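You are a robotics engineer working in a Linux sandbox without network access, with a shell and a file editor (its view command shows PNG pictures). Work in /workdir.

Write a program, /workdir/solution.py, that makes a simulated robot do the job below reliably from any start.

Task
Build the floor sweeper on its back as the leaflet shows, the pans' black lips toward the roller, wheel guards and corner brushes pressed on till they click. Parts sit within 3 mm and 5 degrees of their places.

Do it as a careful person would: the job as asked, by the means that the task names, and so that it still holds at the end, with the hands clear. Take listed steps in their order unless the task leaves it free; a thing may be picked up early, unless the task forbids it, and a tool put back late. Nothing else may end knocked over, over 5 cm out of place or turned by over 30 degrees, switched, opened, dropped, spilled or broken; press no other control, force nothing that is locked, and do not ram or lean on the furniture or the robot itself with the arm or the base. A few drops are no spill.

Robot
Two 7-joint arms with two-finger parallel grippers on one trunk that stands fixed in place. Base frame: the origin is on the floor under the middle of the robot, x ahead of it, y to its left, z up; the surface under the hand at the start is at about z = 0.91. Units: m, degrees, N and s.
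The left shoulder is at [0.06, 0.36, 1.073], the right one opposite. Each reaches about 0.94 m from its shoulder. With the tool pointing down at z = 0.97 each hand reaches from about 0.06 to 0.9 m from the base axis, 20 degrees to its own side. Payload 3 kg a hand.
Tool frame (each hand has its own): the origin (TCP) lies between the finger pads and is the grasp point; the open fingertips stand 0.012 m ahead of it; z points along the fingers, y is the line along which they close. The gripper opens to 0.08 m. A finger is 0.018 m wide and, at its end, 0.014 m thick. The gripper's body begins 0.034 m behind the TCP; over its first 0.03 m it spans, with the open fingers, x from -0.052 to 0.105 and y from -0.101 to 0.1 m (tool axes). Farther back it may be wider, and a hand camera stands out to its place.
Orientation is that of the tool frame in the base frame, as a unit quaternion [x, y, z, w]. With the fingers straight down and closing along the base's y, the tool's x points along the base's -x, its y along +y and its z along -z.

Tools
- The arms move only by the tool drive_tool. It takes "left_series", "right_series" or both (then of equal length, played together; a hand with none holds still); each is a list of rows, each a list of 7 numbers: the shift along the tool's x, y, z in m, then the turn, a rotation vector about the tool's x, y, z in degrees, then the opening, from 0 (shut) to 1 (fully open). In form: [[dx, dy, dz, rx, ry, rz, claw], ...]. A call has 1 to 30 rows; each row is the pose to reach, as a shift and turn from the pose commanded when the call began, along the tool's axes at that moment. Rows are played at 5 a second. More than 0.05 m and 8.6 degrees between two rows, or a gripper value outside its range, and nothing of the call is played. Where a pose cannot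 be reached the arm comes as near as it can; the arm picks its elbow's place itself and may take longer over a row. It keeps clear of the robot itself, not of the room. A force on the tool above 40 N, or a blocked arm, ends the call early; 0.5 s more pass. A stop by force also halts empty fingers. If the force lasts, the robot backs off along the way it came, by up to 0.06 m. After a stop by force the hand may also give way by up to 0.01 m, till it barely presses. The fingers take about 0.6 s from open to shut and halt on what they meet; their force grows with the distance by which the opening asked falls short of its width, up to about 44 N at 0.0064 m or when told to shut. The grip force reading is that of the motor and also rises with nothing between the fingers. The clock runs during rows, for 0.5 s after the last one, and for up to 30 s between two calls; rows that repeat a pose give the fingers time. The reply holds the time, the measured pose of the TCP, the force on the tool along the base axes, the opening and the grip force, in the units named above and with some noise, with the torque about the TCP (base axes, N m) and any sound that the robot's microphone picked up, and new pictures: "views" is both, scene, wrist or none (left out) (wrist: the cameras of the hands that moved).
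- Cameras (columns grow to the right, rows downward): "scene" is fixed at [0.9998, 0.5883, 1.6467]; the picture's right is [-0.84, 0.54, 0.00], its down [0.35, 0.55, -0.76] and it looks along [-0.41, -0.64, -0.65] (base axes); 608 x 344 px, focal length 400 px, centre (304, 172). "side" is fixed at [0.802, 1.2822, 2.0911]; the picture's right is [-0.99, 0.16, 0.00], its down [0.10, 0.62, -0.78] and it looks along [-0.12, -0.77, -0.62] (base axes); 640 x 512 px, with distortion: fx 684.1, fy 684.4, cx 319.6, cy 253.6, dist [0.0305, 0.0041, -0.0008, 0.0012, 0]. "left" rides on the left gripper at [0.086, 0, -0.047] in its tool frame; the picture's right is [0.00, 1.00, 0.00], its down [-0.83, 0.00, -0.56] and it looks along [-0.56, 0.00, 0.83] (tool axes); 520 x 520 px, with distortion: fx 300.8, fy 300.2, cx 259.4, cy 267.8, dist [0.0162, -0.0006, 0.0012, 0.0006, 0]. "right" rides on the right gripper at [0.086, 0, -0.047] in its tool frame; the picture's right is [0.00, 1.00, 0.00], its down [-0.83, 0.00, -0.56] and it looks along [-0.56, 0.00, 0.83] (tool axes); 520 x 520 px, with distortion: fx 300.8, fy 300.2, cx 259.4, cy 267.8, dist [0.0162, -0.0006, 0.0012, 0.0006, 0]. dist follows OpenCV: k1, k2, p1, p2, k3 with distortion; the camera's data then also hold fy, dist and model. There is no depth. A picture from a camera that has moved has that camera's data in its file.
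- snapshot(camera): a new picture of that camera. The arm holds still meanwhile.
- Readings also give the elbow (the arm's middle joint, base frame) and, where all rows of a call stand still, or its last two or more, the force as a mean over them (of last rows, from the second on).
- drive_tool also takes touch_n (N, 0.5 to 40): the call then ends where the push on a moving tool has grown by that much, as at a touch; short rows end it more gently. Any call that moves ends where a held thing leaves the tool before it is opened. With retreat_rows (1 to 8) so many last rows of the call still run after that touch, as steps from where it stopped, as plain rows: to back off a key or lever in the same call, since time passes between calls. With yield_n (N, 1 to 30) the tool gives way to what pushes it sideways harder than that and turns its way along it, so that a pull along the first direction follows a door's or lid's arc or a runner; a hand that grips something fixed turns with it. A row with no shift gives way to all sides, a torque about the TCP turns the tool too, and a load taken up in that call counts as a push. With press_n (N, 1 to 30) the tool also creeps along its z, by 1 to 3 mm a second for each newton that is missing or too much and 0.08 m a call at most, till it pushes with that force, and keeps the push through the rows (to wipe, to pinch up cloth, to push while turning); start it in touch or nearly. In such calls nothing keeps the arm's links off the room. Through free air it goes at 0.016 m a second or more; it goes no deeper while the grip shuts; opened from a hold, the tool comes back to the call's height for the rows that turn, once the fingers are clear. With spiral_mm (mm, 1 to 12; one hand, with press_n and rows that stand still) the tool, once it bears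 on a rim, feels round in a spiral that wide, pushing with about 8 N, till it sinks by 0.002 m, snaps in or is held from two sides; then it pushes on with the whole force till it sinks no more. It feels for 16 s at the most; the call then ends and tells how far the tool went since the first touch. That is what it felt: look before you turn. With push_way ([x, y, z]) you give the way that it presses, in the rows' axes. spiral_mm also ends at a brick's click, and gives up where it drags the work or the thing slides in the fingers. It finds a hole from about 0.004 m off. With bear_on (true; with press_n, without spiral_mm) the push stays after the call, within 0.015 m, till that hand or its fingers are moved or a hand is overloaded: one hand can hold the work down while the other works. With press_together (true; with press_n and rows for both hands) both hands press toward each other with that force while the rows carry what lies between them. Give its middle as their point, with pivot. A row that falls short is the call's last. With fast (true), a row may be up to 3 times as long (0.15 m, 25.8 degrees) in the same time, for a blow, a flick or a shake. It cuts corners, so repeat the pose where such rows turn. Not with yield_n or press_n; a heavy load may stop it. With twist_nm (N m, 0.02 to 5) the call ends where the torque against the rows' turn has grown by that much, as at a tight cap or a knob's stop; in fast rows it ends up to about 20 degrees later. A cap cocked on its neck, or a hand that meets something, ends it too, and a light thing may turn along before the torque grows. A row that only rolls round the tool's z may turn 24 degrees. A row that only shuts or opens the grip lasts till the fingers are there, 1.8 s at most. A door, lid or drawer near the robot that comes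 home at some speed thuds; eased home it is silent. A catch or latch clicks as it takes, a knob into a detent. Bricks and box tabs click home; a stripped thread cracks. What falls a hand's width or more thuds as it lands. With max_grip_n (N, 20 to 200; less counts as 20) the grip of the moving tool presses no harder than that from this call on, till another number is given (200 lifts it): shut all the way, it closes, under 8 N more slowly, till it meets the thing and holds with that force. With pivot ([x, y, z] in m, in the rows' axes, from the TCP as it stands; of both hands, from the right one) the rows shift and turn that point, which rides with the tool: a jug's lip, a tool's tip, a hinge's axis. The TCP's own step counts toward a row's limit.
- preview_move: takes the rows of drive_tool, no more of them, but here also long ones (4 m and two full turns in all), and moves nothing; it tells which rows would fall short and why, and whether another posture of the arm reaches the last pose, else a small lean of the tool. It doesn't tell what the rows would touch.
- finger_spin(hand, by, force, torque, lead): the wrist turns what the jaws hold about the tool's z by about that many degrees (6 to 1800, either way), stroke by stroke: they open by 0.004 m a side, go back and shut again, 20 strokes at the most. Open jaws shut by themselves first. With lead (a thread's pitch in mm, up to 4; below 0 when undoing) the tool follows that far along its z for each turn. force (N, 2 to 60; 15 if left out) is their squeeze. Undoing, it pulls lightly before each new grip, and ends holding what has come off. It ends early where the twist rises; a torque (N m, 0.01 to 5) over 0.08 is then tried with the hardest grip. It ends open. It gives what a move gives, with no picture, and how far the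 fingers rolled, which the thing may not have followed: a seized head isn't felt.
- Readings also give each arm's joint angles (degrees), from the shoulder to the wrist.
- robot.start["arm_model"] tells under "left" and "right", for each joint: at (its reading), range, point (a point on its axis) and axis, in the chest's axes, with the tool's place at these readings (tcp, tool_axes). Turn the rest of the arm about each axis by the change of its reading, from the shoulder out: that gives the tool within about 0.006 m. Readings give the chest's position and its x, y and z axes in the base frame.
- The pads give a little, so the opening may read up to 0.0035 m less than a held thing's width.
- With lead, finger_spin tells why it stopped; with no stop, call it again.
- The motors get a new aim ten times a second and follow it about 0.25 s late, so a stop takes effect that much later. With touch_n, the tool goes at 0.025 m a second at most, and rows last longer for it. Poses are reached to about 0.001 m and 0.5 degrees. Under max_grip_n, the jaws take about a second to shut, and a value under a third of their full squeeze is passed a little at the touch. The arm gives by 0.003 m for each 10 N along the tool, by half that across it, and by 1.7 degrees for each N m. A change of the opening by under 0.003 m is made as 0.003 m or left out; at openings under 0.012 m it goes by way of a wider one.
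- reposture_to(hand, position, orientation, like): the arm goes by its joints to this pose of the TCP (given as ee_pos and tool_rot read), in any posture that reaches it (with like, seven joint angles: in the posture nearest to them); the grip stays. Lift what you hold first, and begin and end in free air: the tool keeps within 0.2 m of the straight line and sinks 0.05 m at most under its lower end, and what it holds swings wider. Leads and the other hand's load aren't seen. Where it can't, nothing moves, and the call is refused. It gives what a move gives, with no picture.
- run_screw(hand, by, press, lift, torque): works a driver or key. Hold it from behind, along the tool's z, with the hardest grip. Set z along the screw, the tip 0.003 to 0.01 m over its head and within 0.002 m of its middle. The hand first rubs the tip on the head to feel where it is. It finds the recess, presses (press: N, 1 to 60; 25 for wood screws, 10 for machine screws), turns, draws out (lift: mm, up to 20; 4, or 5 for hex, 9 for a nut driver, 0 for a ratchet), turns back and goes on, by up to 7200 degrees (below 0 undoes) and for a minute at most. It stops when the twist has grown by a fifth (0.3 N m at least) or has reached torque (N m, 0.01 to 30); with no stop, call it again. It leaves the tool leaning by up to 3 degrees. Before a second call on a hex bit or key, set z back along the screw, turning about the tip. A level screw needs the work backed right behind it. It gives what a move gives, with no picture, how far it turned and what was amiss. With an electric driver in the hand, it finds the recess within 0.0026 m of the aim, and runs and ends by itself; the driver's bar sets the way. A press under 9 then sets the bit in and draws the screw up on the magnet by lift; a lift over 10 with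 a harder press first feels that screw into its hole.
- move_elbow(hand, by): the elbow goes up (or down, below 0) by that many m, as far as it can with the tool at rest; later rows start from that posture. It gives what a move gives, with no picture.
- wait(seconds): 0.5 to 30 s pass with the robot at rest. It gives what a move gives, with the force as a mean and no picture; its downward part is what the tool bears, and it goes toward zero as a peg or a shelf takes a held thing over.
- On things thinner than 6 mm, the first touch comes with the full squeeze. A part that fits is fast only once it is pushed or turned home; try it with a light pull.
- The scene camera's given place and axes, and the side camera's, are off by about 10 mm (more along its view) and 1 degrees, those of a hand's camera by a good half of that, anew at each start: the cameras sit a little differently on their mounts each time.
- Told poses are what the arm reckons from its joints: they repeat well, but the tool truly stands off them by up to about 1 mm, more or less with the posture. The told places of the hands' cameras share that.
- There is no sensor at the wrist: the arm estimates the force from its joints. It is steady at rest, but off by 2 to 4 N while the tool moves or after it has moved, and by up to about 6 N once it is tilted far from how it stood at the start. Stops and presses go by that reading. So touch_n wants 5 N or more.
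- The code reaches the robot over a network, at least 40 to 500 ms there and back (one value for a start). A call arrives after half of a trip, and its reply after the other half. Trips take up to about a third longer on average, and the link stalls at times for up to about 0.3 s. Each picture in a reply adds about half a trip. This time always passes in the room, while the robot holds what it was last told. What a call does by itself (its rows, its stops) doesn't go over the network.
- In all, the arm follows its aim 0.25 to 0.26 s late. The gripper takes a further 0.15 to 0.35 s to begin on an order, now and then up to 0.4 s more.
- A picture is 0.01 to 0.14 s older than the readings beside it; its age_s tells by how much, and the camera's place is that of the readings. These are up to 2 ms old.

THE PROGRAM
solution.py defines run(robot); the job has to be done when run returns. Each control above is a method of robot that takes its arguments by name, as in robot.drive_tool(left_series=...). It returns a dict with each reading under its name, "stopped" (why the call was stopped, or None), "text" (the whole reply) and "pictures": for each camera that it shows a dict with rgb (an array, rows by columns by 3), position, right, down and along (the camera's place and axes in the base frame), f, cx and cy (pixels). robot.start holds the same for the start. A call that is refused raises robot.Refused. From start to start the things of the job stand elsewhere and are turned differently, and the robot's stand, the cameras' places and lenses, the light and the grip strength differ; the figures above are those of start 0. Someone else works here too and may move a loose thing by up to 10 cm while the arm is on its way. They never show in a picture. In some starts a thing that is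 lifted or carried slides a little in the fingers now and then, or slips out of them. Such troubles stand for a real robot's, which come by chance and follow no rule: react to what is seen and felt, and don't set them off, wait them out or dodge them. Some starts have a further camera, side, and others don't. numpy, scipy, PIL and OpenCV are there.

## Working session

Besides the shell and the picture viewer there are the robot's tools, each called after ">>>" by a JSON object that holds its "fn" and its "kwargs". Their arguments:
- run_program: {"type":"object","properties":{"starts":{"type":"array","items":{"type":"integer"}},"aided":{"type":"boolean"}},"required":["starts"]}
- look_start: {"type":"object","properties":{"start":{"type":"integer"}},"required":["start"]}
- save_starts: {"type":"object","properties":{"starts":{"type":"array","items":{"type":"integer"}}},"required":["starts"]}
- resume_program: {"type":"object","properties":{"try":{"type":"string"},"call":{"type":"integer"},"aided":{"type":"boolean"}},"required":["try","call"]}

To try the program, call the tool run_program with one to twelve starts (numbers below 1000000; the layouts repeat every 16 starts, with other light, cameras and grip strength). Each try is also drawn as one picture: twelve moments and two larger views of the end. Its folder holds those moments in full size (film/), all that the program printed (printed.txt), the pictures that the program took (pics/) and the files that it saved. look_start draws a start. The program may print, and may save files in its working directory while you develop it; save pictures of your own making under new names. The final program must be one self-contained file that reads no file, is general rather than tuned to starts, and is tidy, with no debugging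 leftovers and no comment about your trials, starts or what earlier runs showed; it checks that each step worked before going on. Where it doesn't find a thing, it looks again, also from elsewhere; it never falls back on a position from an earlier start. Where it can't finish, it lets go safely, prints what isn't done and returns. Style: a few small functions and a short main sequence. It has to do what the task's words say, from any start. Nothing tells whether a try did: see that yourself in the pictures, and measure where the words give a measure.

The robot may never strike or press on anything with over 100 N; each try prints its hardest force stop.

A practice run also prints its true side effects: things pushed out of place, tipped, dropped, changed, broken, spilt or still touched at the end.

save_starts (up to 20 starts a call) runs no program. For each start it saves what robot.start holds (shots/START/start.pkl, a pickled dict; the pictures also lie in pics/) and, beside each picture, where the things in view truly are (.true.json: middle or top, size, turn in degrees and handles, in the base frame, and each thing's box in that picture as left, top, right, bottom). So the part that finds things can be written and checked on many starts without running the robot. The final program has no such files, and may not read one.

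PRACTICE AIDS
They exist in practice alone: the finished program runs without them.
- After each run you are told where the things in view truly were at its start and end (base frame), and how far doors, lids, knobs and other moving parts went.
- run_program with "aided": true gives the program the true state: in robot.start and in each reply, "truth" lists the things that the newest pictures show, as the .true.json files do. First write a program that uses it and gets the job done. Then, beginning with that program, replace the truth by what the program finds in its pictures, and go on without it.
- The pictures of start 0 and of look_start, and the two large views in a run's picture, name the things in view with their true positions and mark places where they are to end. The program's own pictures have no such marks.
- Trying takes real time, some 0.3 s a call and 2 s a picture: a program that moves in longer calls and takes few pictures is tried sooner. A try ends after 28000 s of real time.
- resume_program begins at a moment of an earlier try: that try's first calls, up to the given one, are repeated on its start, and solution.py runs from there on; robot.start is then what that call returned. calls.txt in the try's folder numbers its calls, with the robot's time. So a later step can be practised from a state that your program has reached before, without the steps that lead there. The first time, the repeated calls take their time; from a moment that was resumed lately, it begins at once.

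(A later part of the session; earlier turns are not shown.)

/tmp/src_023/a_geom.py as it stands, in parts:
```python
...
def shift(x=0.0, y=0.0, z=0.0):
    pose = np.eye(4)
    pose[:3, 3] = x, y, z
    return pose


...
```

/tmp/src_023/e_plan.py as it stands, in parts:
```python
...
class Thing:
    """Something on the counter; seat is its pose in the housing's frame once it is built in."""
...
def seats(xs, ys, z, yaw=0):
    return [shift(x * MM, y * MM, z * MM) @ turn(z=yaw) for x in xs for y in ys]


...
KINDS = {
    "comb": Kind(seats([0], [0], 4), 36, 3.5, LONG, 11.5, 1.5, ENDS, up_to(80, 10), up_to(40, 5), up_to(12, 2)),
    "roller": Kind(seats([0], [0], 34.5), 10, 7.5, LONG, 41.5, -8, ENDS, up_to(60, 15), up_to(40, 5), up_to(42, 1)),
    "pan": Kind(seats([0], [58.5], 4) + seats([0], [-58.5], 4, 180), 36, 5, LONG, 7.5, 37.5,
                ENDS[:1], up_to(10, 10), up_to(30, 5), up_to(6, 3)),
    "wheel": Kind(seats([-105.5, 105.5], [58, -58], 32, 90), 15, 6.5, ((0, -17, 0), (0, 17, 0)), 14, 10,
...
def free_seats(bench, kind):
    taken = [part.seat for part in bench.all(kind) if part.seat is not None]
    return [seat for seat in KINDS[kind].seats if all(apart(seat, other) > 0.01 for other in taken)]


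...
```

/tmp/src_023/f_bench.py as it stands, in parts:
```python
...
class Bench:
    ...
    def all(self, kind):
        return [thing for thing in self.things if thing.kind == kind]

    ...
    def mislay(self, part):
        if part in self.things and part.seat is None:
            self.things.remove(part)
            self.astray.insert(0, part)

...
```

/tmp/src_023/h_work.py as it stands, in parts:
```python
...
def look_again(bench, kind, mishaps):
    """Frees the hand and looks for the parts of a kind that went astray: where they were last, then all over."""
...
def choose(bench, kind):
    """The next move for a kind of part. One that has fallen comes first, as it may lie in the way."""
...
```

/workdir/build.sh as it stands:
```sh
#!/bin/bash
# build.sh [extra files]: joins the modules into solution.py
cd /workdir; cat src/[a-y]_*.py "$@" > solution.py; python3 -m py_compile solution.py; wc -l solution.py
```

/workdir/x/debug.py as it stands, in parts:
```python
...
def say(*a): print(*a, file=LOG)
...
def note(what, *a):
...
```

View /workdir/runs/023_start104/film/11_830s.png

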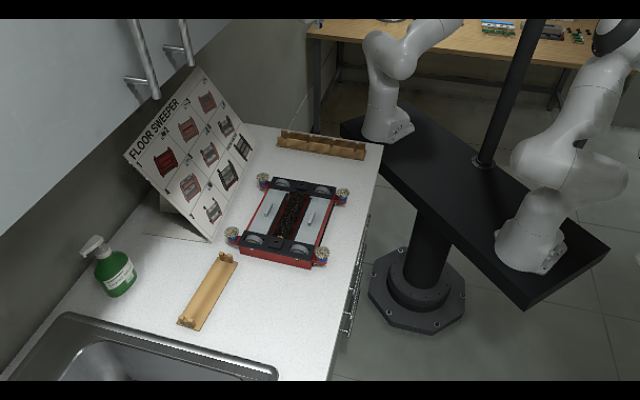

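>>> {"fn": "run_program", "kwargs": {"starts": [110,111,112,113,114,115,117,122,129,130]}}

```text
start 110: the program ran to its end; ended at 879 s after 336 calls; force stops 0; side effects: none; picture: runs/024_start110/film.png
truly, at the start (base frame, m): red sweeper housing middle [0.634, 0.023, 0.934], turned -134.0 degrees; yellow comb middle [0.855, 0.147, 0.914], turned -132.0 degrees; brush roller middle [0.913, 0.101, 0.94], turned -130.0 degrees; grey dust pan middle [0.739, 0.255, 0.934], turned -134.0 degrees; grey dust pan middle [0.798, 0.195, 0.934], turned -128.0 degrees; sweeper wheel middle [0.302, -0.164, 0.942], turned -131.0 degrees; sweeper wheel middle [0.36, -0.214, 0.942], turned -131.0 degrees; sweeper wheel middle [0.418, -0.263, 0.942], turned -131.0 degrees; sweeper wheel middle [0.475, -0.313, 0.942], turned -131.0 degrees; black wheel guard middle [0.461, -0.064, 0.917], turned -135.0 degrees; black wheel guard middle [0.414, -0.13, 0.917], turned -128.0 degrees; corner brush middle [0.773, -0.09, 0.922], turned -63.0 degrees; corner brush middle [0.549, -0.242, 0.922], turned 63.0 degrees; corner brush middle [0.687, -0.167, 0.922], turned -54.0 degrees; corner brush middle [0.581, -0.182, 0.922], turned 64.0 degrees; wheel rack middle [0.389, -0.239, 0.928], turned -131.0 degrees
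truly, at the end (base frame, m): red sweeper housing middle [0.631, 0.025, 0.934], turned -135.0 degrees; yellow comb middle [0.631, 0.025, 0.918], turned -135.0 degrees; brush roller middle [0.631, 0.025, 0.945], turned -135.0 degrees; grey dust pan middle [0.59, 0.066, 0.938], turned 45.0 degrees; grey dust pan middle [0.671, -0.016, 0.938], turned -135.0 degrees; sweeper wheel middle [0.515, -0.009, 0.942], turned -135.0 degrees; sweeper wheel middle [0.746, 0.058, 0.942], turned -135.0 degrees; sweeper wheel middle [0.664, 0.14, 0.942], turned -135.0 degrees; sweeper wheel middle [0.597, -0.091, 0.942], turned -135.0 degrees; black wheel guard middle [0.705, 0.1, 0.957], turned -135.0 degrees; black wheel guard middle [0.556, -0.05, 0.957], turned -135.0 degrees; corner brush middle [0.638, -0.131, 0.954], turned 81.0 degrees; corner brush middle [0.786, 0.018, 0.954], turned 92.0 degrees; corner brush middle [0.475, 0.032, 0.954], turned 79.0 degrees; corner brush middle [0.623, 0.18, 0.954], turned 108.0 degrees
truly, parts that move: top sink unit drawer slides from 0 (shut) to 475 (open) mm: 0 at the start, 0 to 0 on the way, 0 at the end
looking again: the guard is not where it was
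the sweeper is built

start 111: the program ran to its end; ended at 773 s after 338 calls; force stops 0; side effects: none; picture: runs/024_start111/film.png
truly, at the start (base frame, m): red sweeper housing middle [0.641, 0.074, 0.934], turned -132.0 degrees; yellow comb middle [0.877, 0.192, 0.914], turned -135.0 degrees; brush roller middle [0.926, 0.141, 0.94], turned -141.0 degrees; grey dust pan middle [0.761, 0.287, 0.934], turned -138.0 degrees; grey dust pan middle [0.845, 0.246, 0.934], turned -130.0 degrees; sweeper wheel middle [0.328, -0.104, 0.942], turned -133.0 degrees; sweeper wheel middle [0.384, -0.156, 0.942], turned -133.0 degrees; sweeper wheel middle [0.439, -0.208, 0.942], turned -133.0 degrees; sweeper wheel middle [0.495, -0.26, 0.942], turned -133.0 degrees; black wheel guard middle [0.488, -0.026, 0.917], turned -140.0 degrees; black wheel guard middle [0.433, -0.094, 0.917], turned -140.0 degrees; corner brush middle [0.735, -0.102, 0.922], turned -110.0 degrees; corner brush middle [0.628, -0.207, 0.922], turned 18.0 degrees; corner brush middle [0.683, -0.145, 0.922], turned 42.0 degrees; corner brush middle [0.552, -0.164, 0.922], turned 37.0 degrees; sweeper leaflet middle [0.84, -0.225, 1.043], turned -135.0 degrees
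truly, at the end (base frame, m): red sweeper housing middle [0.642, 0.073, 0.934], turned -132.0 degrees; yellow comb middle [0.642, 0.073, 0.918], turned -132.0 degrees; brush roller middle [0.643, 0.073, 0.945], turned -132.0 degrees; grey dust pan middle [0.598, 0.112, 0.938], turned 48.0 degrees; grey dust pan middle [0.685, 0.035, 0.938], turned -132.0 degrees; sweeper wheel middle [0.528, 0.032, 0.942], turned -131.0 degrees; sweeper wheel middle [0.615, -0.045, 0.942], turned -132.0 degrees; sweeper wheel middle [0.756, 0.112, 0.942], turned -132.0 degrees; sweeper wheel middle [0.669, 0.19, 0.942], turned -132.0 degrees; black wheel guard middle [0.712, 0.152, 0.957], turned -132.0 degrees; black wheel guard middle [0.572, -0.006, 0.957], turned -132.0 degrees; corner brush middle [0.658, -0.082, 0.954], turned -80.0 degrees; corner brush middle [0.798, 0.074, 0.954], turned 45.0 degrees; corner brush middle [0.486, 0.071, 0.954], turned 72.0 degrees; corner brush middle [0.626, 0.228, 0.954], turned 67.0 degrees
truly, parts that move: top sink unit drawer slides from 0 (shut) to 475 (open) mm: 0 at the start, 0 to 0 on the way, 0 at the end
the sweeper is built

start 112: the program ran to its end; ended at 810 s after 344 calls; force stops 0; side effects: none; picture: runs/024_start112/film.png
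truly, at the start (base frame, m): red sweeper housing middle [0.655, -0.087, 0.934], turned -135.0 degrees; yellow comb middle [0.878, 0.051, 0.914], turned -135.0 degrees; brush roller middle [0.926, 0.001, 0.94], turned -125.0 degrees; grey dust pan middle [0.748, 0.162, 0.934], turned -132.0 degrees; grey dust pan middle [0.851, 0.102, 0.934], turned -134.0 degrees; sweeper wheel middle [0.317, -0.248, 0.942], turned -135.0 degrees; sweeper wheel middle [0.37, -0.302, 0.942], turned -135.0 degrees; sweeper wheel middle [0.424, -0.356, 0.942], turned -135.0 degrees; sweeper wheel middle [0.477, -0.41, 0.942], turned -135.0 degrees; black wheel guard middle [0.49, -0.173, 0.917], turned -136.0 degrees; black wheel guard middle [0.434, -0.24, 0.917], turned -139.0 degrees; corner brush middle [0.827, -0.151, 0.922], turned 18.0 degrees; corner brush middle [0.694, -0.296, 0.922], turned 76.0 degrees; corner brush middle [0.594, -0.341, 0.922], turned 177.0 degrees; corner brush middle [0.591, -0.504, 0.922], turned 22.0 degrees; wheel rack middle [0.397, -0.329, 0.928], turned -135.0 degrees
truly, at the end (base frame, m): red sweeper housing middle [0.657, -0.083, 0.934], turned -135.0 degrees; yellow comb middle [0.658, -0.082, 0.918], turned -135.0 degrees; brush roller middle [0.658, -0.083, 0.945], turned -135.0 degrees; grey dust pan middle [0.617, -0.041, 0.938], turned 45.0 degrees; grey dust pan middle [0.698, -0.124, 0.938], turned -135.0 degrees; sweeper wheel middle [0.543, -0.116, 0.942], turned -135.0 degrees; sweeper wheel middle [0.692, 0.033, 0.942], turned -135.0 degrees; sweeper wheel middle [0.774, -0.05, 0.942], turned -135.0 degrees; sweeper wheel middle [0.624, -0.198, 0.942], turned 45.0 degrees; black wheel guard middle [0.732, -0.009, 0.957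], turned -135.0 degrees; black wheel guard middle [0.582, -0.157, 0.957], turned -135.0 degrees; corner brush middle [0.813, -0.091, 0.954], turned 25.0 degrees; corner brush middle [0.502, -0.075, 0.954], turned -134.0 degrees; corner brush middle [0.651, 0.073, 0.954], turned -142.0 degrees; corner brush middle [0.664, -0.238, 0.954], turned 159.0 degrees; wheel rack middle [0.398, -0.329, 0.928], turned -135.0 degrees
truly, parts that move: top sink unit drawer slides from 0 (shut) to 475 (open) mm: 0 at the start, 0 to 0 on the way, 0 at the end
the sweeper is built

start 113: the program ran to its end; ended at 799 s after 337 calls; force stops 0; side effects: none; picture: runs/024_start113/film.png
truly, at the start (base frame, m): red sweeper housing middle [0.637, 0.072, 0.934], turned -133.0 degrees; yellow comb middle [0.86, 0.204, 0.914], turned -121.0 degrees; brush roller middle [0.954, 0.109, 0.94], turned -113.0 degrees; grey dust pan middle [0.755, 0.331, 0.934], turned -135.0 degrees; grey dust pan middle [0.808, 0.27, 0.934], turned 41.0 degrees; sweeper wheel middle [0.343, -0.122, 0.942], turned -134.0 degrees; sweeper wheel middle [0.398, -0.174, 0.942], turned -134.0 degrees; sweeper wheel middle [0.453, -0.227, 0.942], turned -134.0 degrees; sweeper wheel middle [0.508, -0.279, 0.942], turned -134.0 degrees; black wheel guard middle [0.508, -0.044, 0.917], turned -133.0 degrees; black wheel guard middle [0.445, -0.086, 0.917], turned -132.0 degrees; corner brush middle [0.635, -0.189, 0.922], turned -176.0 degrees; corner brush middle [0.582, -0.157, 0.922], turned 50.0 degrees; corner brush middle [0.749, -0.057, 0.922], turned -71.0 degrees; corner brush middle [0.543, -0.212, 0.922], turned 22.0 degrees; wheel rack middle [0.426, -0.201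, 0.928], turned -134.0 degrees
truly, at the end (base frame, m): red sweeper housing middle [0.642, 0.068, 0.934], turned -133.0 degrees; yellow comb middle [0.642, 0.068, 0.918], turned -133.0 degrees; brush roller middle [0.642, 0.068, 0.945], turned 47.0 degrees; grey dust pan middle [0.685, 0.028, 0.938], turned -134.0 degrees; grey dust pan middle [0.6, 0.107, 0.938], turned 47.0 degrees; sweeper wheel middle [0.758, 0.105, 0.942], turned -133.0 degrees; sweeper wheel middle [0.673, 0.184, 0.942], turned -133.0 degrees; sweeper wheel middle [0.529, 0.031, 0.942], turned -133.0 degrees; sweeper wheel middle [0.613, -0.048, 0.942], turned -133.0 degrees; black wheel guard middle [0.715, 0.144, 0.957], turned -133.0 degrees; black wheel guard middle [0.57, -0.009, 0.957], turned -133.0 degrees; corner brush middle [0.654, -0.088, 0.954], turned -178.0 degrees; corner brush middle [0.631, 0.223, 0.954], turned 66.0 degrees; corner brush middle [0.798, 0.065, 0.954], turned -38.0 degrees; corner brush middle [0.487, 0.07, 0.954], turned 77.0 degrees
truly, parts that move: top sink unit drawer slides from 0 (shut) to 475 (open) mm: 0 at the start, 0 to 0 on the way, 0 at the end
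the sweeper is built

start 114: the program ran to its end; ended at 865 s after 343 calls; force stops 0; side effects: none; picture: runs/024_start114/film.png
truly, at the start (base frame, m): red sweeper housing middle [0.662, 0.002, 0.934], turned -134.0 degrees; yellow comb middle [0.766, -0.135, 0.914], turned -141.0 degrees; brush roller middle [0.909, 0.099, 0.94], turned -115.0 degrees; grey dust pan middle [0.756, 0.235, 0.934], turned -129.0 degrees; grey dust pan middle [0.827, 0.173, 0.934], turned -135.0 degrees; sweeper wheel middle [0.352, -0.198, 0.942], turned -135.0 degrees; sweeper wheel middle [0.406, -0.251, 0.942], turned -135.0 degrees; sweeper wheel middle [0.46, -0.305, 0.942], turned -135.0 degrees; sweeper wheel middle [0.514, -0.359, 0.942], turned -135.0 degrees; black wheel guard middle [0.52, -0.121, 0.917], turned -125.0 degrees; black wheel guard middle [0.437, -0.166, 0.917], turned -142.0 degrees; corner brush middle [0.614, -0.265, 0.922], turned 114.0 degrees; corner brush middle [0.657, -0.429, 0.922], turned 7.0 degrees; corner brush middle [0.677, -0.227, 0.922], turned 136.0 degrees; corner brush middle [0.554, -0.294, 0.922], turned 160.0 degrees; wheel rack middle [0.433, -0.279, 0.928], turned -135.0 degrees
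truly, at the end (base frame, m): red sweeper housing middle [0.66, -0.003, 0.934], turned -134.0 degrees; yellow comb middle [0.66, -0.002, 0.918], turned -134.0 degrees; brush roller middle [0.661, -0.003, 0.945], turned -134.0 degrees; grey dust pan middle [0.702, -0.043, 0.938], turned -134.0 degrees; grey dust pan middle [0.619, 0.039, 0.938], turned 46.0 degrees; sweeper wheel middle [0.775, 0.033, 0.942], turned -134.0 degrees; sweeper wheel middle [0.692, 0.113, 0.942], turned -134.0 degrees; sweeper wheel middle [0.628, -0.119, 0.942], turned -134.0 degrees; sweeper wheel middle [0.545, -0.038, 0.942], turned -134.0 degrees; black wheel guard middle [0.586, -0.078, 0.957], turned -134.0 degrees; black wheel guard middle [0.734, 0.073, 0.957], turned -134.0 degrees; corner brush middle [0.504, 0.003, 0.954], turned 152.0 degrees; corner brush middle [0.651, 0.153, 0.954], turned 83.0 degrees; corner brush middle [0.669, -0.158, 0.954], turned -73.0 degrees; corner brush middle [0.816, -0.008, 0.954], turned -93.0 degrees
truly, parts that move: top sink unit drawer slides from 0 (shut) to 475 (open) mm: 0 at the start, 0 to 0 on the way, 0 at the end
the sweeper is built

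start 115: the program ran to its end; ended at 715 s after 323 calls; force stops 0; side effects: none; picture: runs/024_start115/film.png
truly, at the start (base frame, m): red sweeper housing middle [0.634, 0.001, 0.934], turned -137.0 degrees; yellow comb middle [0.877, 0.141, 0.914], turned -137.0 degrees; brush roller middle [0.922, 0.023, 0.94], turned -139.0 degrees; grey dust pan middle [0.761, 0.238, 0.934], turned -127.0 degrees; grey dust pan middle [0.808, 0.16, 0.934], turned -136.0 degrees; sweeper wheel middle [0.34, -0.175, 0.942], turned -136.0 degrees; sweeper wheel middle [0.393, -0.23, 0.942], turned -136.0 degrees; sweeper wheel middle [0.446, -0.285, 0.942], turned -136.0 degrees; sweeper wheel middle [0.498, -0.34, 0.942], turned -136.0 degrees; black wheel guard middle [0.495, -0.102, 0.917], turned -134.0 degrees; black wheel guard middle [0.446, -0.161, 0.917], turned -129.0 degrees; corner brush middle [0.548, -0.257, 0.922], turned 162.0 degrees; corner brush middle [0.808, -0.108, 0.922], turned -144.0 degrees; corner brush middle [0.645, -0.239, 0.922], turned -27.0 degrees; corner brush middle [0.572, -0.432, 0.922], turned -59.0 degrees; wheel rack middle [0.42, -0.258, 0.928], turned -136.0 degrees
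truly, at the end (base frame, m): red sweeper housing middle [0.629, -0.003, 0.934], turned -137.0 degrees; yellow comb middle [0.629, -0.002, 0.918], turned -136.0 degrees; brush roller middle [0.629, -0.002, 0.945], turned -137.0 degrees; grey dust pan middle [0.669, -0.045, 0.938], turned -137.0 degrees; grey dust pan middle [0.589, 0.04, 0.938], turned 43.0 degrees; sweeper wheel middle [0.666, 0.111, 0.942], turned -137.0 degrees; sweeper wheel middle [0.745, 0.027, 0.942], turned -137.0 degrees; sweeper wheel middle [0.512, -0.033, 0.942], turned -136.0 degrees; sweeper wheel middle [0.592, -0.118, 0.942], turned -137.0 degrees; black wheel guard middle [0.705, 0.07, 0.957], turned -137.0 degrees; black wheel guard middle [0.552, -0.075, 0.957], turned -136.0 degrees; corner brush middle [0.631, -0.158, 0.954], turned -156.0 degrees; corner brush middle [0.784, -0.014, 0.954], turned -169.0 degrees; corner brush middle [0.473, 0.009, 0.954], turned 3.0 degrees; corner brush middle [0.626, 0.153, 0.954], turned 33.0 degrees
truly, parts that move: top sink unit drawer slides from 0 (shut) to 475 (open) mm: 0 at the start, 0 to 0 on the way, 0 at the end
the sweeper is built

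start 117: the program ran to its end; ended at 936 s after 352 calls; force stops 0; side effects: none; picture: runs/024_start117/film.png
truly, at the start (base frame, m): red sweeper housing middle [0.581, -0.003, 0.934], turned -140.0 degrees; yellow comb middle [0.906, 0.006, 0.914], turned -126.0 degrees; brush roller middle [0.857, 0.073, 0.94], turned -135.0 degrees; grey dust pan middle [0.689, 0.237, 0.934], turned -134.0 degrees; grey dust pan middle [0.805, 0.136, 0.934], turned -131.0 degrees; sweeper wheel middle [0.271, -0.205, 0.942], turned -132.0 degrees; sweeper wheel middle [0.328, -0.256, 0.942], turned -132.0 degrees; sweeper wheel middle [0.385, -0.306, 0.942], turned -132.0 degrees; sweeper wheel middle [0.441, -0.357, 0.942], turned -132.0 degrees; black wheel guard middle [0.429, -0.112, 0.917], turned -129.0 degrees; black wheel guard middle [0.354, -0.157, 0.917], turned -140.0 degrees; corner brush middle [0.526, -0.206, 0.922], turned 43.0 degrees; corner brush middle [0.468, -0.255, 0.922], turned 38.0 degrees; corner brush middle [0.674, -0.163, 0.922], turned 112.0 degrees; corner brush middle [0.565, -0.255, 0.922], turned 53.0 degrees; sweeper leaflet middle [0.722, -0.325, 1.043], turned -137.0 degrees
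truly, at the end (base frame, m): red sweeper housing middle [0.585, 0.0, 0.934], turned -141.0 degrees; brush roller middle [0.586, 0.0, 0.945], turned -140.0 degrees; grey dust pan middle [0.549, 0.045, 0.938], turned 39.0 degrees; grey dust pan middle [0.622, -0.044, 0.938], turned -141.0 degrees; sweeper wheel middle [0.63, 0.112, 0.942], turned -140.0 degrees; sweeper wheel middle [0.703, 0.023, 0.942], turned -141.0 degrees; sweeper wheel middle [0.467, -0.022, 0.942], turned -139.0 degrees; sweeper wheel middle [0.541, -0.112, 0.942], turned -140.0 degrees; black wheel guard middle [0.666, 0.067, 0.957], turned -141.0 degrees; black wheel guard middle [0.504, -0.067, 0.957], turned -139.0 degrees; corner brush middle [0.739, -0.022, 0.954], turned 45.0 degrees; corner brush middle [0.593, 0.156, 0.954], turned 93.0 degrees; corner brush middle [0.431, 0.022, 0.954], turned -99.0 degrees; corner brush middle [0.577, -0.155, 0.954], turned 51.0 degrees
truly, parts that move: top sink unit drawer slides from 0 (shut) to 475 (open) mm: 0 at the start, 0 to 0 on the way, 0 at the end
looking again: the pan is not where it was
the sweeper is built

start 122: the program ran to its end; ended at 913 s after 342 calls; force stops 0; side effects: none; picture: runs/024_start122/film.png
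truly, at the start (base frame, m): red sweeper housing middle [0.643, 0.002, 0.934], turned -136.0 degrees; yellow comb middle [0.878, 0.121, 0.914], turned -135.0 degrees; brush roller middle [0.937, 0.06, 0.94], turned -118.0 degrees; grey dust pan middle [0.777, 0.241, 0.934], turned -141.0 degrees; grey dust pan middle [0.856, 0.183, 0.934], turned -136.0 degrees; sweeper wheel middle [0.343, -0.184, 0.942], turned -132.0 degrees; sweeper wheel middle [0.399, -0.235, 0.942], turned -132.0 degrees; sweeper wheel middle [0.456, -0.286, 0.942], turned -132.0 degrees; sweeper wheel middle [0.513, -0.336, 0.942], turned -132.0 degrees; black wheel guard middle [0.515, -0.128, 0.917], turned -136.0 degrees; black wheel guard middle [0.465, -0.176, 0.917], turned -137.0 degrees; corner brush middle [0.744, -0.161, 0.922], turned -33.0 degrees; corner brush middle [0.562, -0.281, 0.922], turned 9.0 degrees; corner brush middle [0.615, -0.319, 0.922], turned -42.0 degrees; corner brush middle [0.566, -0.415, 0.922], turned -38.0 degrees; sweeper leaflet middle [0.821, -0.312, 1.043], turned -134.0 degrees
truly, at the end (base frame, m): red sweeper housing middle [0.645, 0.003, 0.934], turned -139.0 degrees; yellow comb middle [0.645, 0.004, 0.918], turned -139.0 degrees; brush roller middle [0.645, 0.003, 0.945], turned 41.0 degrees; grey dust pan middle [0.684, -0.04, 0.938], turned -139.0 degrees; grey dust pan middle [0.607, 0.047, 0.938], turned 41.0 degrees; sweeper wheel middle [0.686, 0.116, 0.942], turned -138.0 degrees; sweeper wheel middle [0.605, -0.11, 0.942], turned -139.0 degrees; sweeper wheel middle [0.528, -0.023, 0.942], turned -139.0 degrees; sweeper wheel middle [0.762, 0.029, 0.942], turned -138.0 degrees; black wheel guard middle [0.566, -0.067, 0.957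], turned -139.0 degrees; black wheel guard middle [0.724, 0.073, 0.957], turned -139.0 degrees; corner brush middle [0.8, -0.014, 0.954], turned 15.0 degrees; corner brush middle [0.647, 0.158, 0.954], turned 82.0 degrees; corner brush middle [0.642, -0.153, 0.954], turned 127.0 degrees; corner brush middle [0.49, 0.019, 0.954], turned 103.0 degrees
truly, parts that move: top sink unit drawer slides from 0 (shut) to 475 (open) mm: 0 at the start, 0 to 0 on the way, 0 at the end
looking again: the pan is not where it was
the sweeper is built

start 129: the program ran to its end; ended at 1110 s after 422 calls; force stops 0; side effects: none; picture: runs/024_start129/film.png
truly, at the start (base frame, m): red sweeper housing middle [0.637, 0.072, 0.934], turned -133.0 degrees; yellow comb middle [0.86, 0.204, 0.914], turned -121.0 degrees; brush roller middle [0.954, 0.109, 0.94], turned -113.0 degrees; grey dust pan middle [0.755, 0.331, 0.934], turned -135.0 degrees; grey dust pan middle [0.808, 0.27, 0.934], turned 41.0 degrees; sweeper wheel middle [0.343, -0.122, 0.942], turned -134.0 degrees; sweeper wheel middle [0.398, -0.174, 0.942], turned -134.0 degrees; sweeper wheel middle [0.453, -0.227, 0.942], turned -134.0 degrees; sweeper wheel middle [0.508, -0.279, 0.942], turned -134.0 degrees; black wheel guard middle [0.508, -0.044, 0.917], turned -133.0 degrees; black wheel guard middle [0.445, -0.086, 0.917], turned -132.0 degrees; corner brush middle [0.635, -0.189, 0.922], turned -176.0 degrees; corner brush middle [0.582, -0.157, 0.922], turned 50.0 degrees; corner brush middle [0.749, -0.057, 0.922], turned -71.0 degrees; corner brush middle [0.543, -0.212, 0.922], turned 22.0 degrees; sweeper leaflet middle [0.817, -0.216, 1.043], turned -135.0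 degrees
truly, at the end (base frame, m): red sweeper housing middle [0.636, 0.065, 0.934], turned -133.0 degrees; yellow comb middle [0.635, 0.066, 0.918], turned -133.0 degrees; brush roller middle [0.636, 0.066, 0.945], turned 47.0 degrees; grey dust pan middle [0.679, 0.025, 0.938], turned -133.0 degrees; grey dust pan middle [0.593, 0.105, 0.938], turned 47.0 degrees; sweeper wheel middle [0.606, -0.052, 0.942], turned -133.0 degrees; sweeper wheel middle [0.75, 0.102, 0.942], turned -133.0 degrees; sweeper wheel middle [0.521, 0.028, 0.942], turned -133.0 degrees; sweeper wheel middle [0.665, 0.181, 0.942], turned -133.0 degrees; black wheel guard middle [0.564, -0.012, 0.957], turned -133.0 degrees; black wheel guard middle [0.708, 0.143, 0.957], turned -133.0 degrees; corner brush middle [0.648, -0.09, 0.954], turned -177.0 degrees; corner brush middle [0.623, 0.221, 0.954], turned 71.0 degrees; corner brush middle [0.48, 0.067, 0.954], turned 62.0 degrees; corner brush middle [0.791, 0.064, 0.954], turned 81.0 degrees
truly, parts that move: top sink unit drawer slides from 0 (shut) to 475 (open) mm: 0 at the start, 0 to 0 on the way, 0 at the end
looking again: lifting the roller was stopped: stopped in row 7 (left hand): the held thing left the tool; the commanded pose is now the measured one
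looking again: no hand gets at the roller
looking again: the roller is not where it was
looking again: the roller is not where it was
looking again: no hand gets at the roller
the sweeper is built

start 130: the program ran to its end; ended at 986 s after 353 calls; force stops 0; side effects: none; picture: runs/024_start130/film.png
truly, at the start (base frame, m): red sweeper housing middle [0.662, 0.002, 0.934], turned -134.0 degrees; yellow comb middle [0.766, -0.135, 0.914], turned -141.0 degrees; brush roller middle [0.909, 0.099, 0.94], turned -115.0 degrees; grey dust pan middle [0.756, 0.235, 0.934], turned -129.0 degrees; grey dust pan middle [0.827, 0.172, 0.934], turned -135.0 degrees; sweeper wheel middle [0.352, -0.198, 0.942], turned -135.0 degrees; sweeper wheel middle [0.406, -0.251, 0.942], turned -135.0 degrees; sweeper wheel middle [0.46, -0.305, 0.942], turned -135.0 degrees; sweeper wheel middle [0.514, -0.359, 0.942], turned -135.0 degrees; black wheel guard middle [0.52, -0.121, 0.917], turned -125.0 degrees; black wheel guard middle [0.437, -0.167, 0.917], turned -142.0 degrees; corner brush middle [0.613, -0.265, 0.922], turned 114.0 degrees; corner brush middle [0.657, -0.429, 0.922], turned 7.0 degrees; corner brush middle [0.677, -0.227, 0.922], turned 136.0 degrees; corner brush middle [0.554, -0.294, 0.922], turned 160.0 degrees; wheel rack middle [0.433, -0.279, 0.928], turned -135.0 degrees
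truly, at the end (base frame, m): red sweeper housing middle [0.663, -0.001, 0.934], turned -134.0 degrees; yellow comb middle [0.664, 0.0, 0.918], turned -135.0 degrees; brush roller middle [0.664, 0.0, 0.945], turned -134.0 degrees; grey dust pan middle [0.706, -0.041, 0.938], turned -134.0 degrees; grey dust pan middle [0.623, 0.04, 0.938], turned 46.0 degrees; sweeper wheel middle [0.631, -0.116, 0.942], turned -134.0 degrees; sweeper wheel middle [0.696, 0.115, 0.942], turned -135.0 degrees; sweeper wheel middle [0.549, -0.035, 0.942], turned -134.0 degrees; sweeper wheel middle [0.78, 0.034, 0.942], turned -134.0 degrees; black wheel guard middle [0.737, 0.075, 0.957], turned -134.0 degrees; black wheel guard middle [0.59, -0.076, 0.957], turned -133.0 degrees; corner brush middle [0.508, 0.005, 0.954], turned 156.0 degrees; corner brush middle [0.819, -0.006, 0.954], turned -36.0 degrees; corner brush middle [0.672, -0.156, 0.954], turned -76.0 degrees; corner brush middle [0.655, 0.155, 0.954], turned -118.0 degrees
truly, parts that move: top sink unit drawer slides from 0 (shut) to 475 (open) mm: 0 at the start, 0 to 0 on the way, 0 at the end
looking again: the brush is not where it was
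the sweeper is built
```

```bash
cd /workdir && cat > /tmp/end024.txt <<'EOF'
110: 631 25 934 -135;631 25 918 -135;631 25 945 -135;590 66 938 45;671 -16 938 -135;515 -9 942 -135;746 58 942 -135;664 140 942 -135;597 -91 942 -135;705 100 957 -135;556 -50 957 -135;638 -131 954 0;786 18 954 0;475 32 954 0;623 180 954 0
111: 642 73 934 -132;642 73 918 -132;643 73 945 -132;598 112 938 48;685 35 938 -132;528 32 942 -131;615 -45 942 -132;756 112 942 -132;669 190 942 -132;712 152 957 -132;572 -6 957 -132;658 -82 954 0;798 74 954 0;486 71 954 0;626 228 954 0
112: 657 -83 934 -135;658 -82 918 -135;658 -83 945 -135;617 -41 938 45;698 -124 938 -135;543 -116 942 -135;692 33 942 -135;774 -50 942 -135;624 -198 942 45;732 -9 957 -135;582 -157 957 -135;813 -91 954 0;502 -75 954 0;651 73 954 0;664 -238 954 0
113: 642 68 934 -133;642 68 918 -133;642 68 945 47;685 28 938 -134;600 107 938 47;758 105 942 -133;673 184 942 -133;529 31 942 -133;613 -48 942 -133;715 144 957 -133;570 -9 957 -133;654 -88 954 0;631 223 954 0;798 65 954 0;487 70 954 0
114: 660 -3 934 -134;660 -2 918 -134;661 -3 945 -134;702 -43 938 -134;619 39 938 46;775 33 942 -134;692 113 942 -134;628 -119 942 -134;545 -38 942 -134;586 -78 957 -134;734 73 957 -134;504 3 954 0;651 153 954 0;669 -158 954 0;816 -8 954 0
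115: 629 -3 934 -137;629 -2 918 -136;629 -2 945 -137;669 -45 938 -137;589 40 938 43;666 111 942 -137;745 27 942 -137;512 -33 942 -136;592 -118 942 -137;705 70 957 -137;552 -75 957 -136;631 -158 954 0;784 -14 954 0;473 9 954 0;626 153 954 0
117(comb not told): 585 0 934 -141;585 0 918 -141;586 0 945 -140;549 45 938 39;622 -44 938 -141;630 112 942 -140;703 23 942 -141;467 -22 942 -139;541 -112 942 -140;666 67 957 -141;504 -67 957 -139;739 -22 954 0;593 156 954 0;431 22 954 0;577 -155 954 0
122: 645 3 934 -139;645 4 918 -139;645 3 945 41;684 -40 938 -139;607 47 938 41;686 116 942 -138;605 -110 942 -139;528 -23 942 -139;762 29 942 -138;566 -67 957 -139;724 73 957 -139;800 -14 954 0;647 158 954 0;642 -153 954 0;490 19 954 0
129: 636 65 934 -133;635 66 918 -133;636 66 945 47;679 25 938 -133;593 105 938 47;606 -52 942 -133;750 102 942 -133;521 28 942 -133;665 181 942 -133;564 -12 957 -133;708 143 957 -133;648 -90 954 0;623 221 954 0;480 67 954 0;791 64 954 0
130: 663 -1 934 -134;664 0 918 -135;664 0 945 -134;706 -41 938 -134;623 40 938 46;631 -116 942 -134;696 115 942 -135;549 -35 942 -134;780 34 942 -134;737 75 957 -134;590 -76 957 -133;508 5 954 0;819 -6 954 0;672 -156 954 0;655 155 954 0
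EOF
python3 endchk.py /tmp/end024.txt; ls runs/024_start117/pics | grep png | sed -n 24,44p | tr '\n' ' '; echo; ls runs/024_start129/pics | grep png | sed -n 26,80p | tr '\n' ' '; cat mont.py
```

```text
110 worst level miss 1.4 mm, height miss 0 mm, turn 0 deg, seats filled 14/14, lips toward roller True
111 worst level miss 1.2 mm, height miss 0 mm, turn 1 deg, seats filled 14/14, lips toward roller True
112 worst level miss 1.7 mm, height miss 0 mm, turn 0 deg, seats filled 14/14, lips toward roller True
113 worst level miss 1.5 mm, height miss 0 mm, turn 1 deg, seats filled 14/14, lips toward roller True
114 worst level miss 1.3 mm, height miss 0 mm, turn 0 deg, seats filled 14/14, lips toward roller True
115 worst level miss 1.0 mm, height miss 0 mm, turn 1 deg, seats filled 14/14, lips toward roller True
117(comb not told) worst level miss 1.2 mm, height miss 0 mm, turn 2 deg, seats filled 14/14, lips toward roller True
122 worst level miss 1.0 mm, height miss 0 mm, turn 1 deg, seats filled 14/14, lips toward roller True
129 worst level miss 1.4 mm, height miss 0 mm, turn 0 deg, seats filled 14/14, lips toward roller True
130 worst level miss 1.7 mm, height miss 0 mm, turn 1 deg, seats filled 14/14, lips toward roller True
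060_right.png 062_right.png 065_right.png 067_right.png 070_right.png 072_right.png 074_right.png 077_right.png 080_right.png 082_right.png 088_right.png 092_right.png 100_right.png 106_right.png 108_right.png 115_right.png 117_right.png 123_left.png 126_left.png 131_left.png 135_left.png 
064_right.png 066_right.png 068_right.png 071_right.png 073_right.png 075_right.png 080_left.png 086_left.png 090_left.png 099_left.png 103_left.png 106_left.png 117_left.png 119_left.png 122_left.png 125_left.png 134_left.png 137_left.png 139_left.png 141_left.png 144_left.png 146_left.png 148_left.png 150_left.png 153_left.png 156_left.png 158_left.png 161_left.png 163_left.png 165_left.png 168_left.png 171_left.png 173_left.png 175_left.png 178_left.png 180_left.png 183_left.png 186_left.png 190_left.png 192_left.png 195_left.png 197_left.png 199_left.png 202_left.png 205_left.png 207_left.png 216_left.png 219_left.png 224_left.png 227_left.png 233_left.png 236_left.png 241_left.png 244_left.png 250_left.png import sys, cv2, numpy as np
def mont(files, out, cols=4, scale=1.0, labels=None):
    ims=[cv2.imread(f) if isinstance(f,str) else f for f in files]
    ims=[cv2.resize(i,None,fx=scale,fy=scale,interpolation=cv2.INTER_AREA if scale<1 else cv2.INTER_CUBIC) for i in ims]
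    h=max(i.shape[0] for i in ims); w=max(i.shape[1] for i in ims)
    rows=(len(ims)+cols-1)//cols
    M=np.zeros((rows*h,cols*w,3),np.uint8)
    for k,i in enumerate(ims):
        if labels: cv2.putText(i,str(labels[k]),(5,18),0,0.6,(0,255,255),2)
        M[(k//cols)*h:(k//cols)*h+i.shape[0],(k%cols)*w:(k%cols)*w+i.shape[1]]=i
    cv2.imwrite(out,M)
if __name__=='__main__':
    mont(sys.argv[4:],sys.argv[1],int(sys.argv[2]),float(sys.argv[3]),[f.split('/')[-1] for f in sys.argv[4:]])
```

View /workdir/runs/024_start129/film.png

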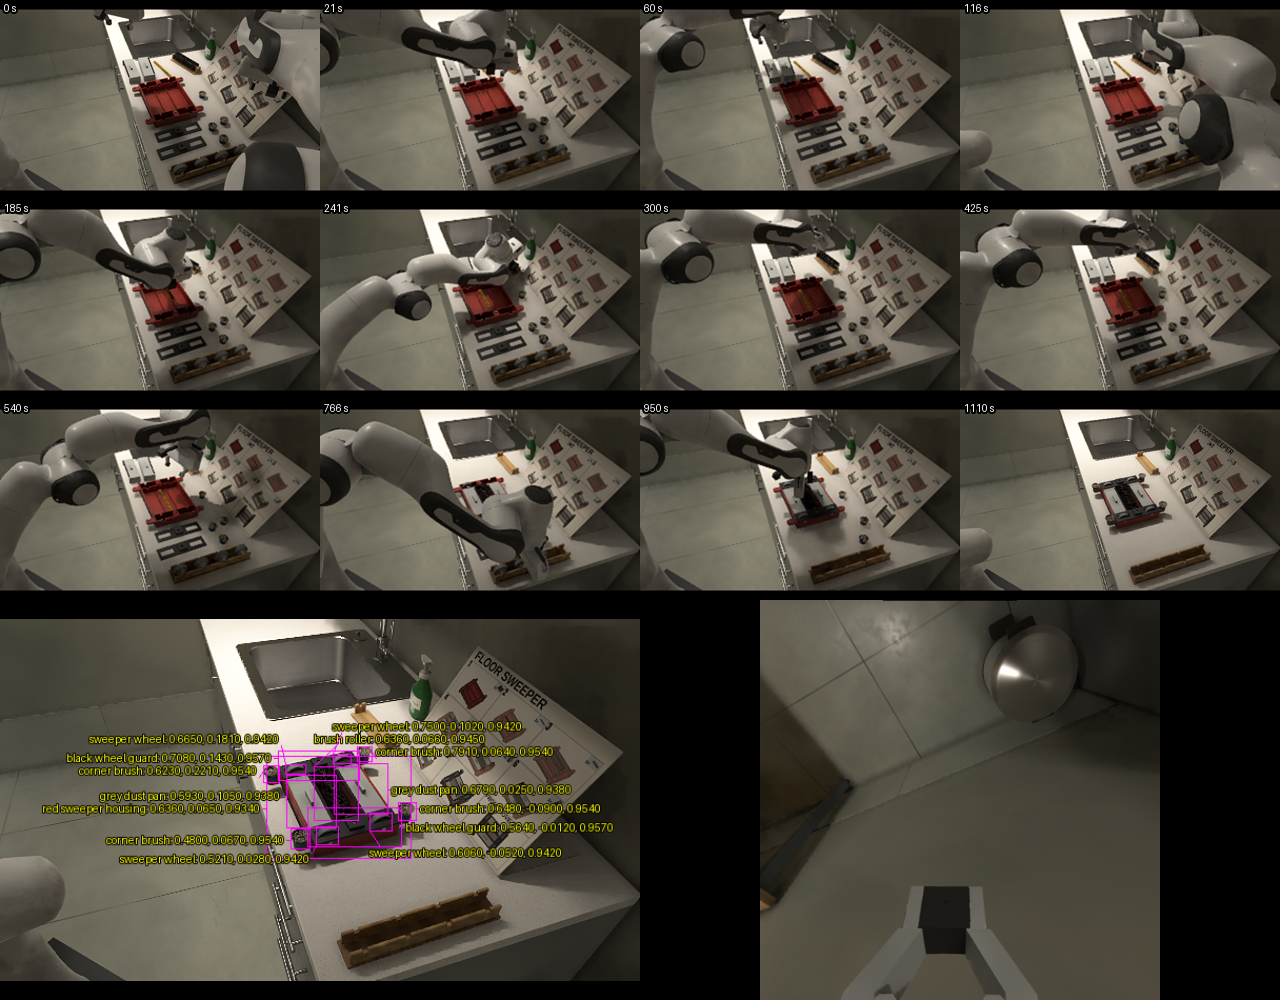

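```bash
cd /workdir && P=runs/024_start129/pics; python3 mont.py v/a.png 5 0.55 $(for k in 106 117 119 122 125 134 139 141 148 156 163 171 178 186 190 195 199 202 205 207; do echo $P/${k}_left.png; done); P=runs/024_start117/pics; python3 mont.py v/b.png 3 0.8 $P/092_right.png $P/100_right.png $P/106_right.png $P/108_right.png $P/115_right.png $P/117_right.png
```

```text
(no output)
```

View /workdir/v/a.png

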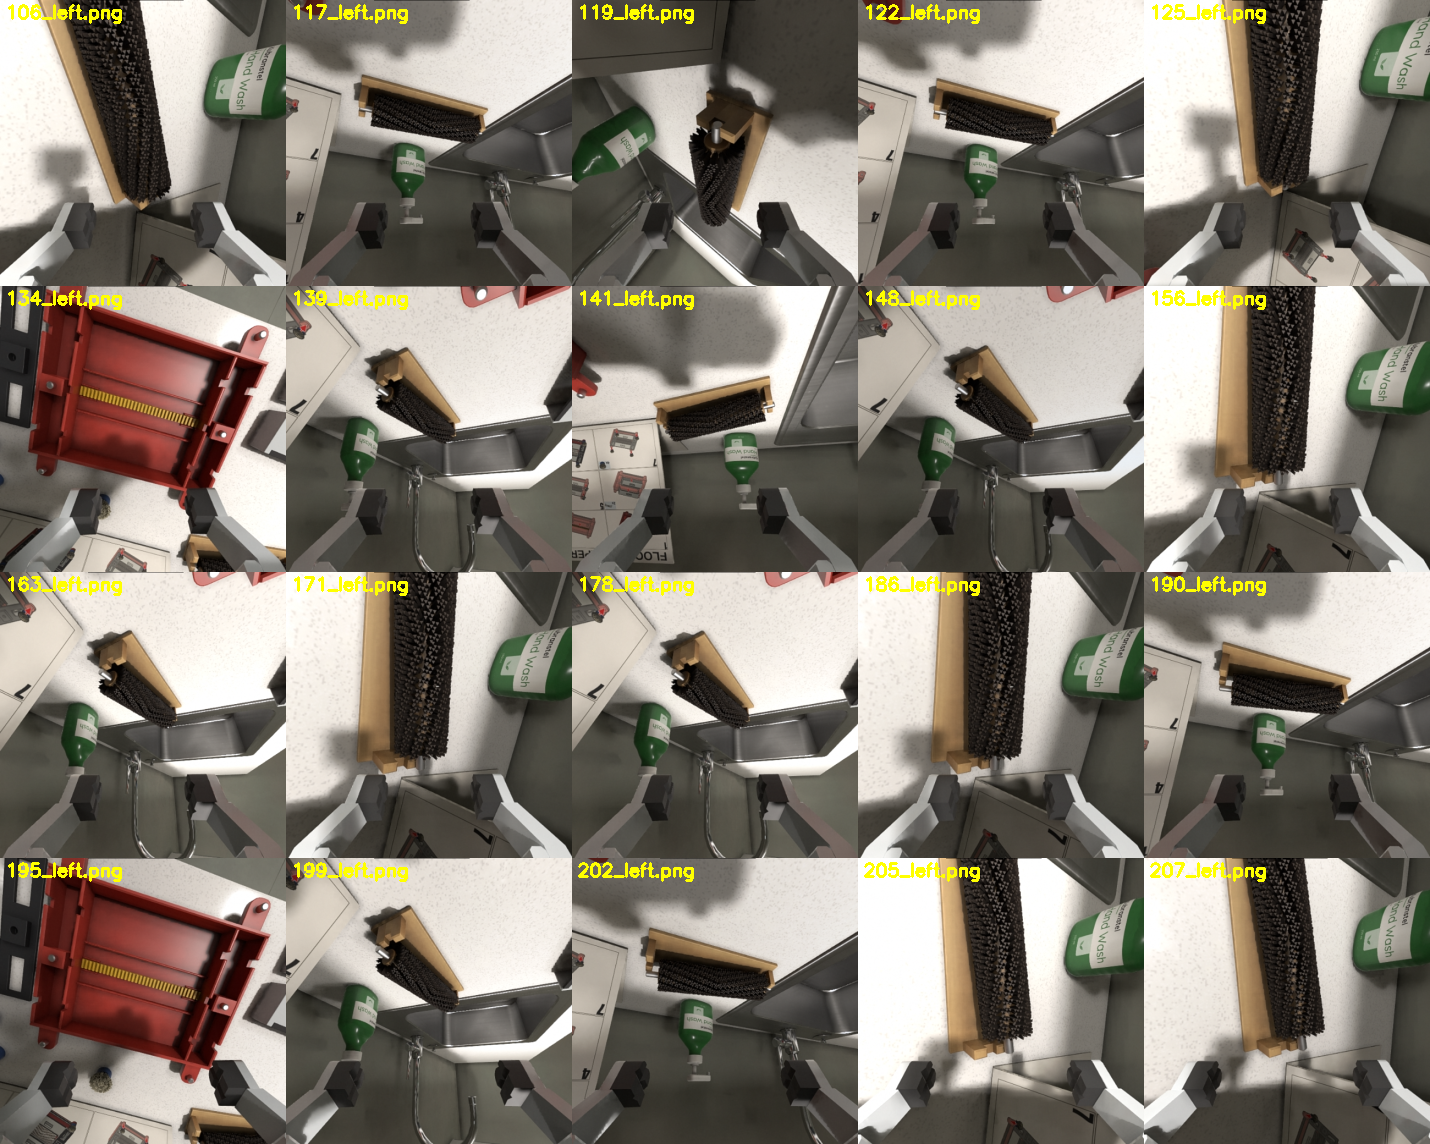

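View /workdir/v/b.png

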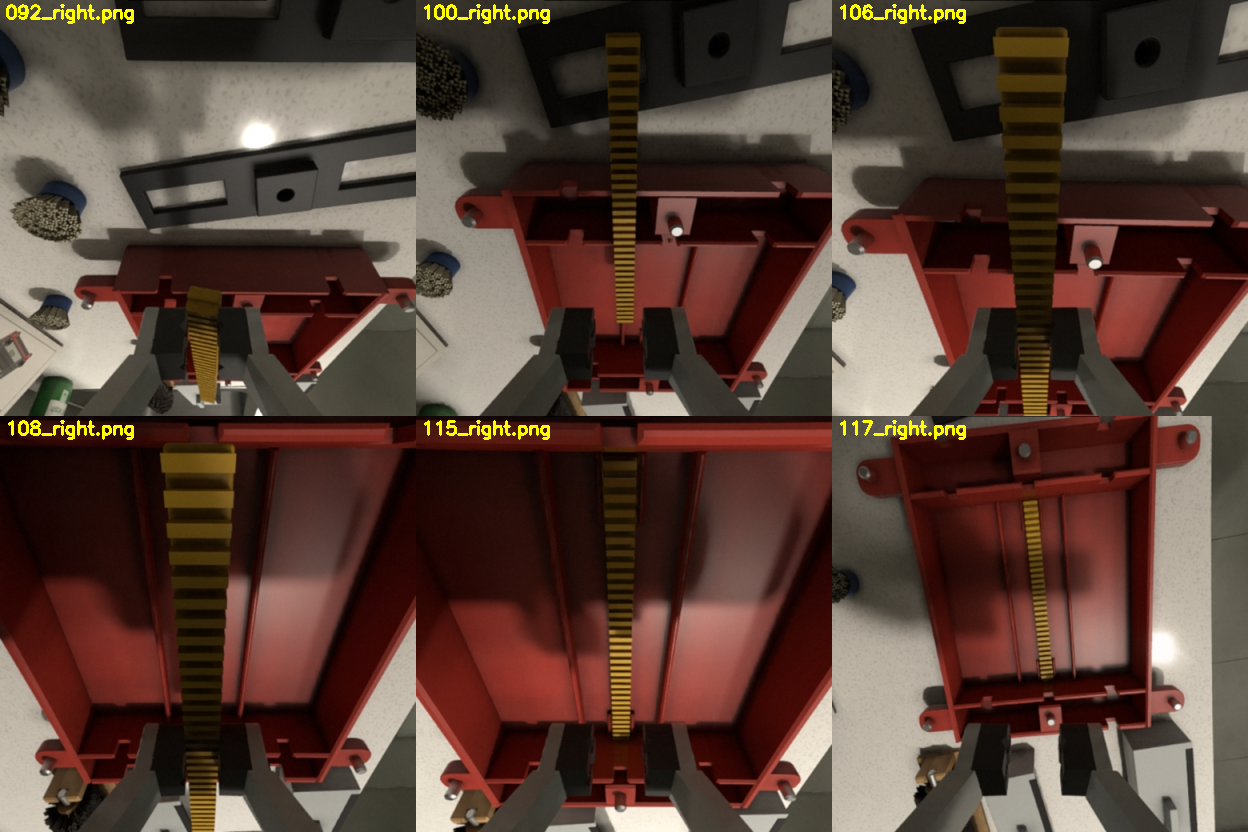

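```bash
cd /workdir && sed -n 100,135p runs/024_start129/calls.txt | tr '\n' ';'; echo; ls x; grep -c snapshot runs/024_start129/calls.txt; ls runs/024_start129/pics | grep png | cat -n | sed -n 36,46p; grep snapshot runs/024_start129/calls.txt | cat -n | sed -n 33,44p; ls runs/024_start129/pics | head -8
```

```text
100 275.4 s drive_tool;101 276.4 s drive_tool;102 276.6 s snapshot;103 278.1 s drive_tool;104 280.9 s drive_tool;105 282.2 s drive_tool;106 284.3 s drive_tool;107 285.7 s drive_tool;108 287.1 s drive_tool;109 292.1 s drive_tool;110 292.2 s snapshot;111 299.9 s drive_tool;112 299.9 s snapshot;113 302.7 s drive_tool;114 302.8 s snapshot;115 306.7 s drive_tool;116 306.8 s snapshot;117 340.2 s drive_tool;118 340.3 s snapshot;119 347.8 s drive_tool;120 347.9 s snapshot;121 350.6 s drive_tool;122 350.7 s snapshot;123 354.6 s drive_tool;124 354.7 s snapshot;125 375.9 s drive_tool;126 376.0 s snapshot;127 382.3 s drive_tool;128 383.1 s drive_tool;129 383.2 s snapshot;130 388.8 s drive_tool;131 388.9 s snapshot;132 397.2 s drive_tool;133 397.3 s snapshot;134 400.0 s drive_tool;135 400.1 s snapshot;
debug.py
drop.py
hand.py
prec.py
survey.py
touch.py
unw.py
120
    36	103_left.png
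    37	106_left.png
    38	117_left.png
    39	119_left.png
    40	122_left.png
    41	125_left.png
    42	134_left.png
    43	137_left.png
    44	139_left.png
    45	141_left.png
    46	144_left.png
    33	86 236.3 s snapshot
    34	95 255.6 s snapshot
    35	97 260.9 s snapshot
    36	99 269.4 s snapshot
    37	102 276.6 s snapshot
    38	110 292.2 s snapshot
    39	112 299.9 s snapshot
    40	114 302.8 s snapshot
    41	116 306.8 s snapshot
    42	118 340.3 s snapshot
    43	120 347.9 s snapshot
    44	122 350.7 s snapshot
000_left.json
000_left.png
000_right.json
000_right.png
000_scene.json
000_scene.png
000_side.json
000_side.png
```

```bash
cd /workdir && cat > x/res129.py <<'EOF'


_build = build
def build(bench):
    seat = KINDS["comb"].seats[0]
    bench.things = [t for t in bench.things if t.kind != "comb"]
    bench.things.append(Thing("comb", bench.housing.pose @ seat, seat))
    for k in ("pan", "wheel", "guard", "brush"): KINDS_.pop(k)
    for _ in range(3):
        if not bench.all("roller"):
            bench.things.append(Thing("roller", bench.all("cradle")[0].pose @ shift(z=0.03)))
        bench.mislay(bench.all("roller")[0])
        look_again(bench, "roller", 0)
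        pickle.dump([(t.kind, t.pose, t.fell) for t in bench.things], open("bench%d.pkl" % _, "wb"))
        try:
            way = choose(bench, "roller"); note("wouldplan", way.cost, way.twin, way.grasp, way.nudge)
        except Trouble as t: say("would fail", t)
    _build(bench)
KINDS_ = dict(KINDS)
def unfinished(bench):
    return [kind for kind in KINDS_ if free_seats(bench, kind)]
EOF
./build.sh x/debug.py x/res129.py
```

```text
1899 solution.py
```

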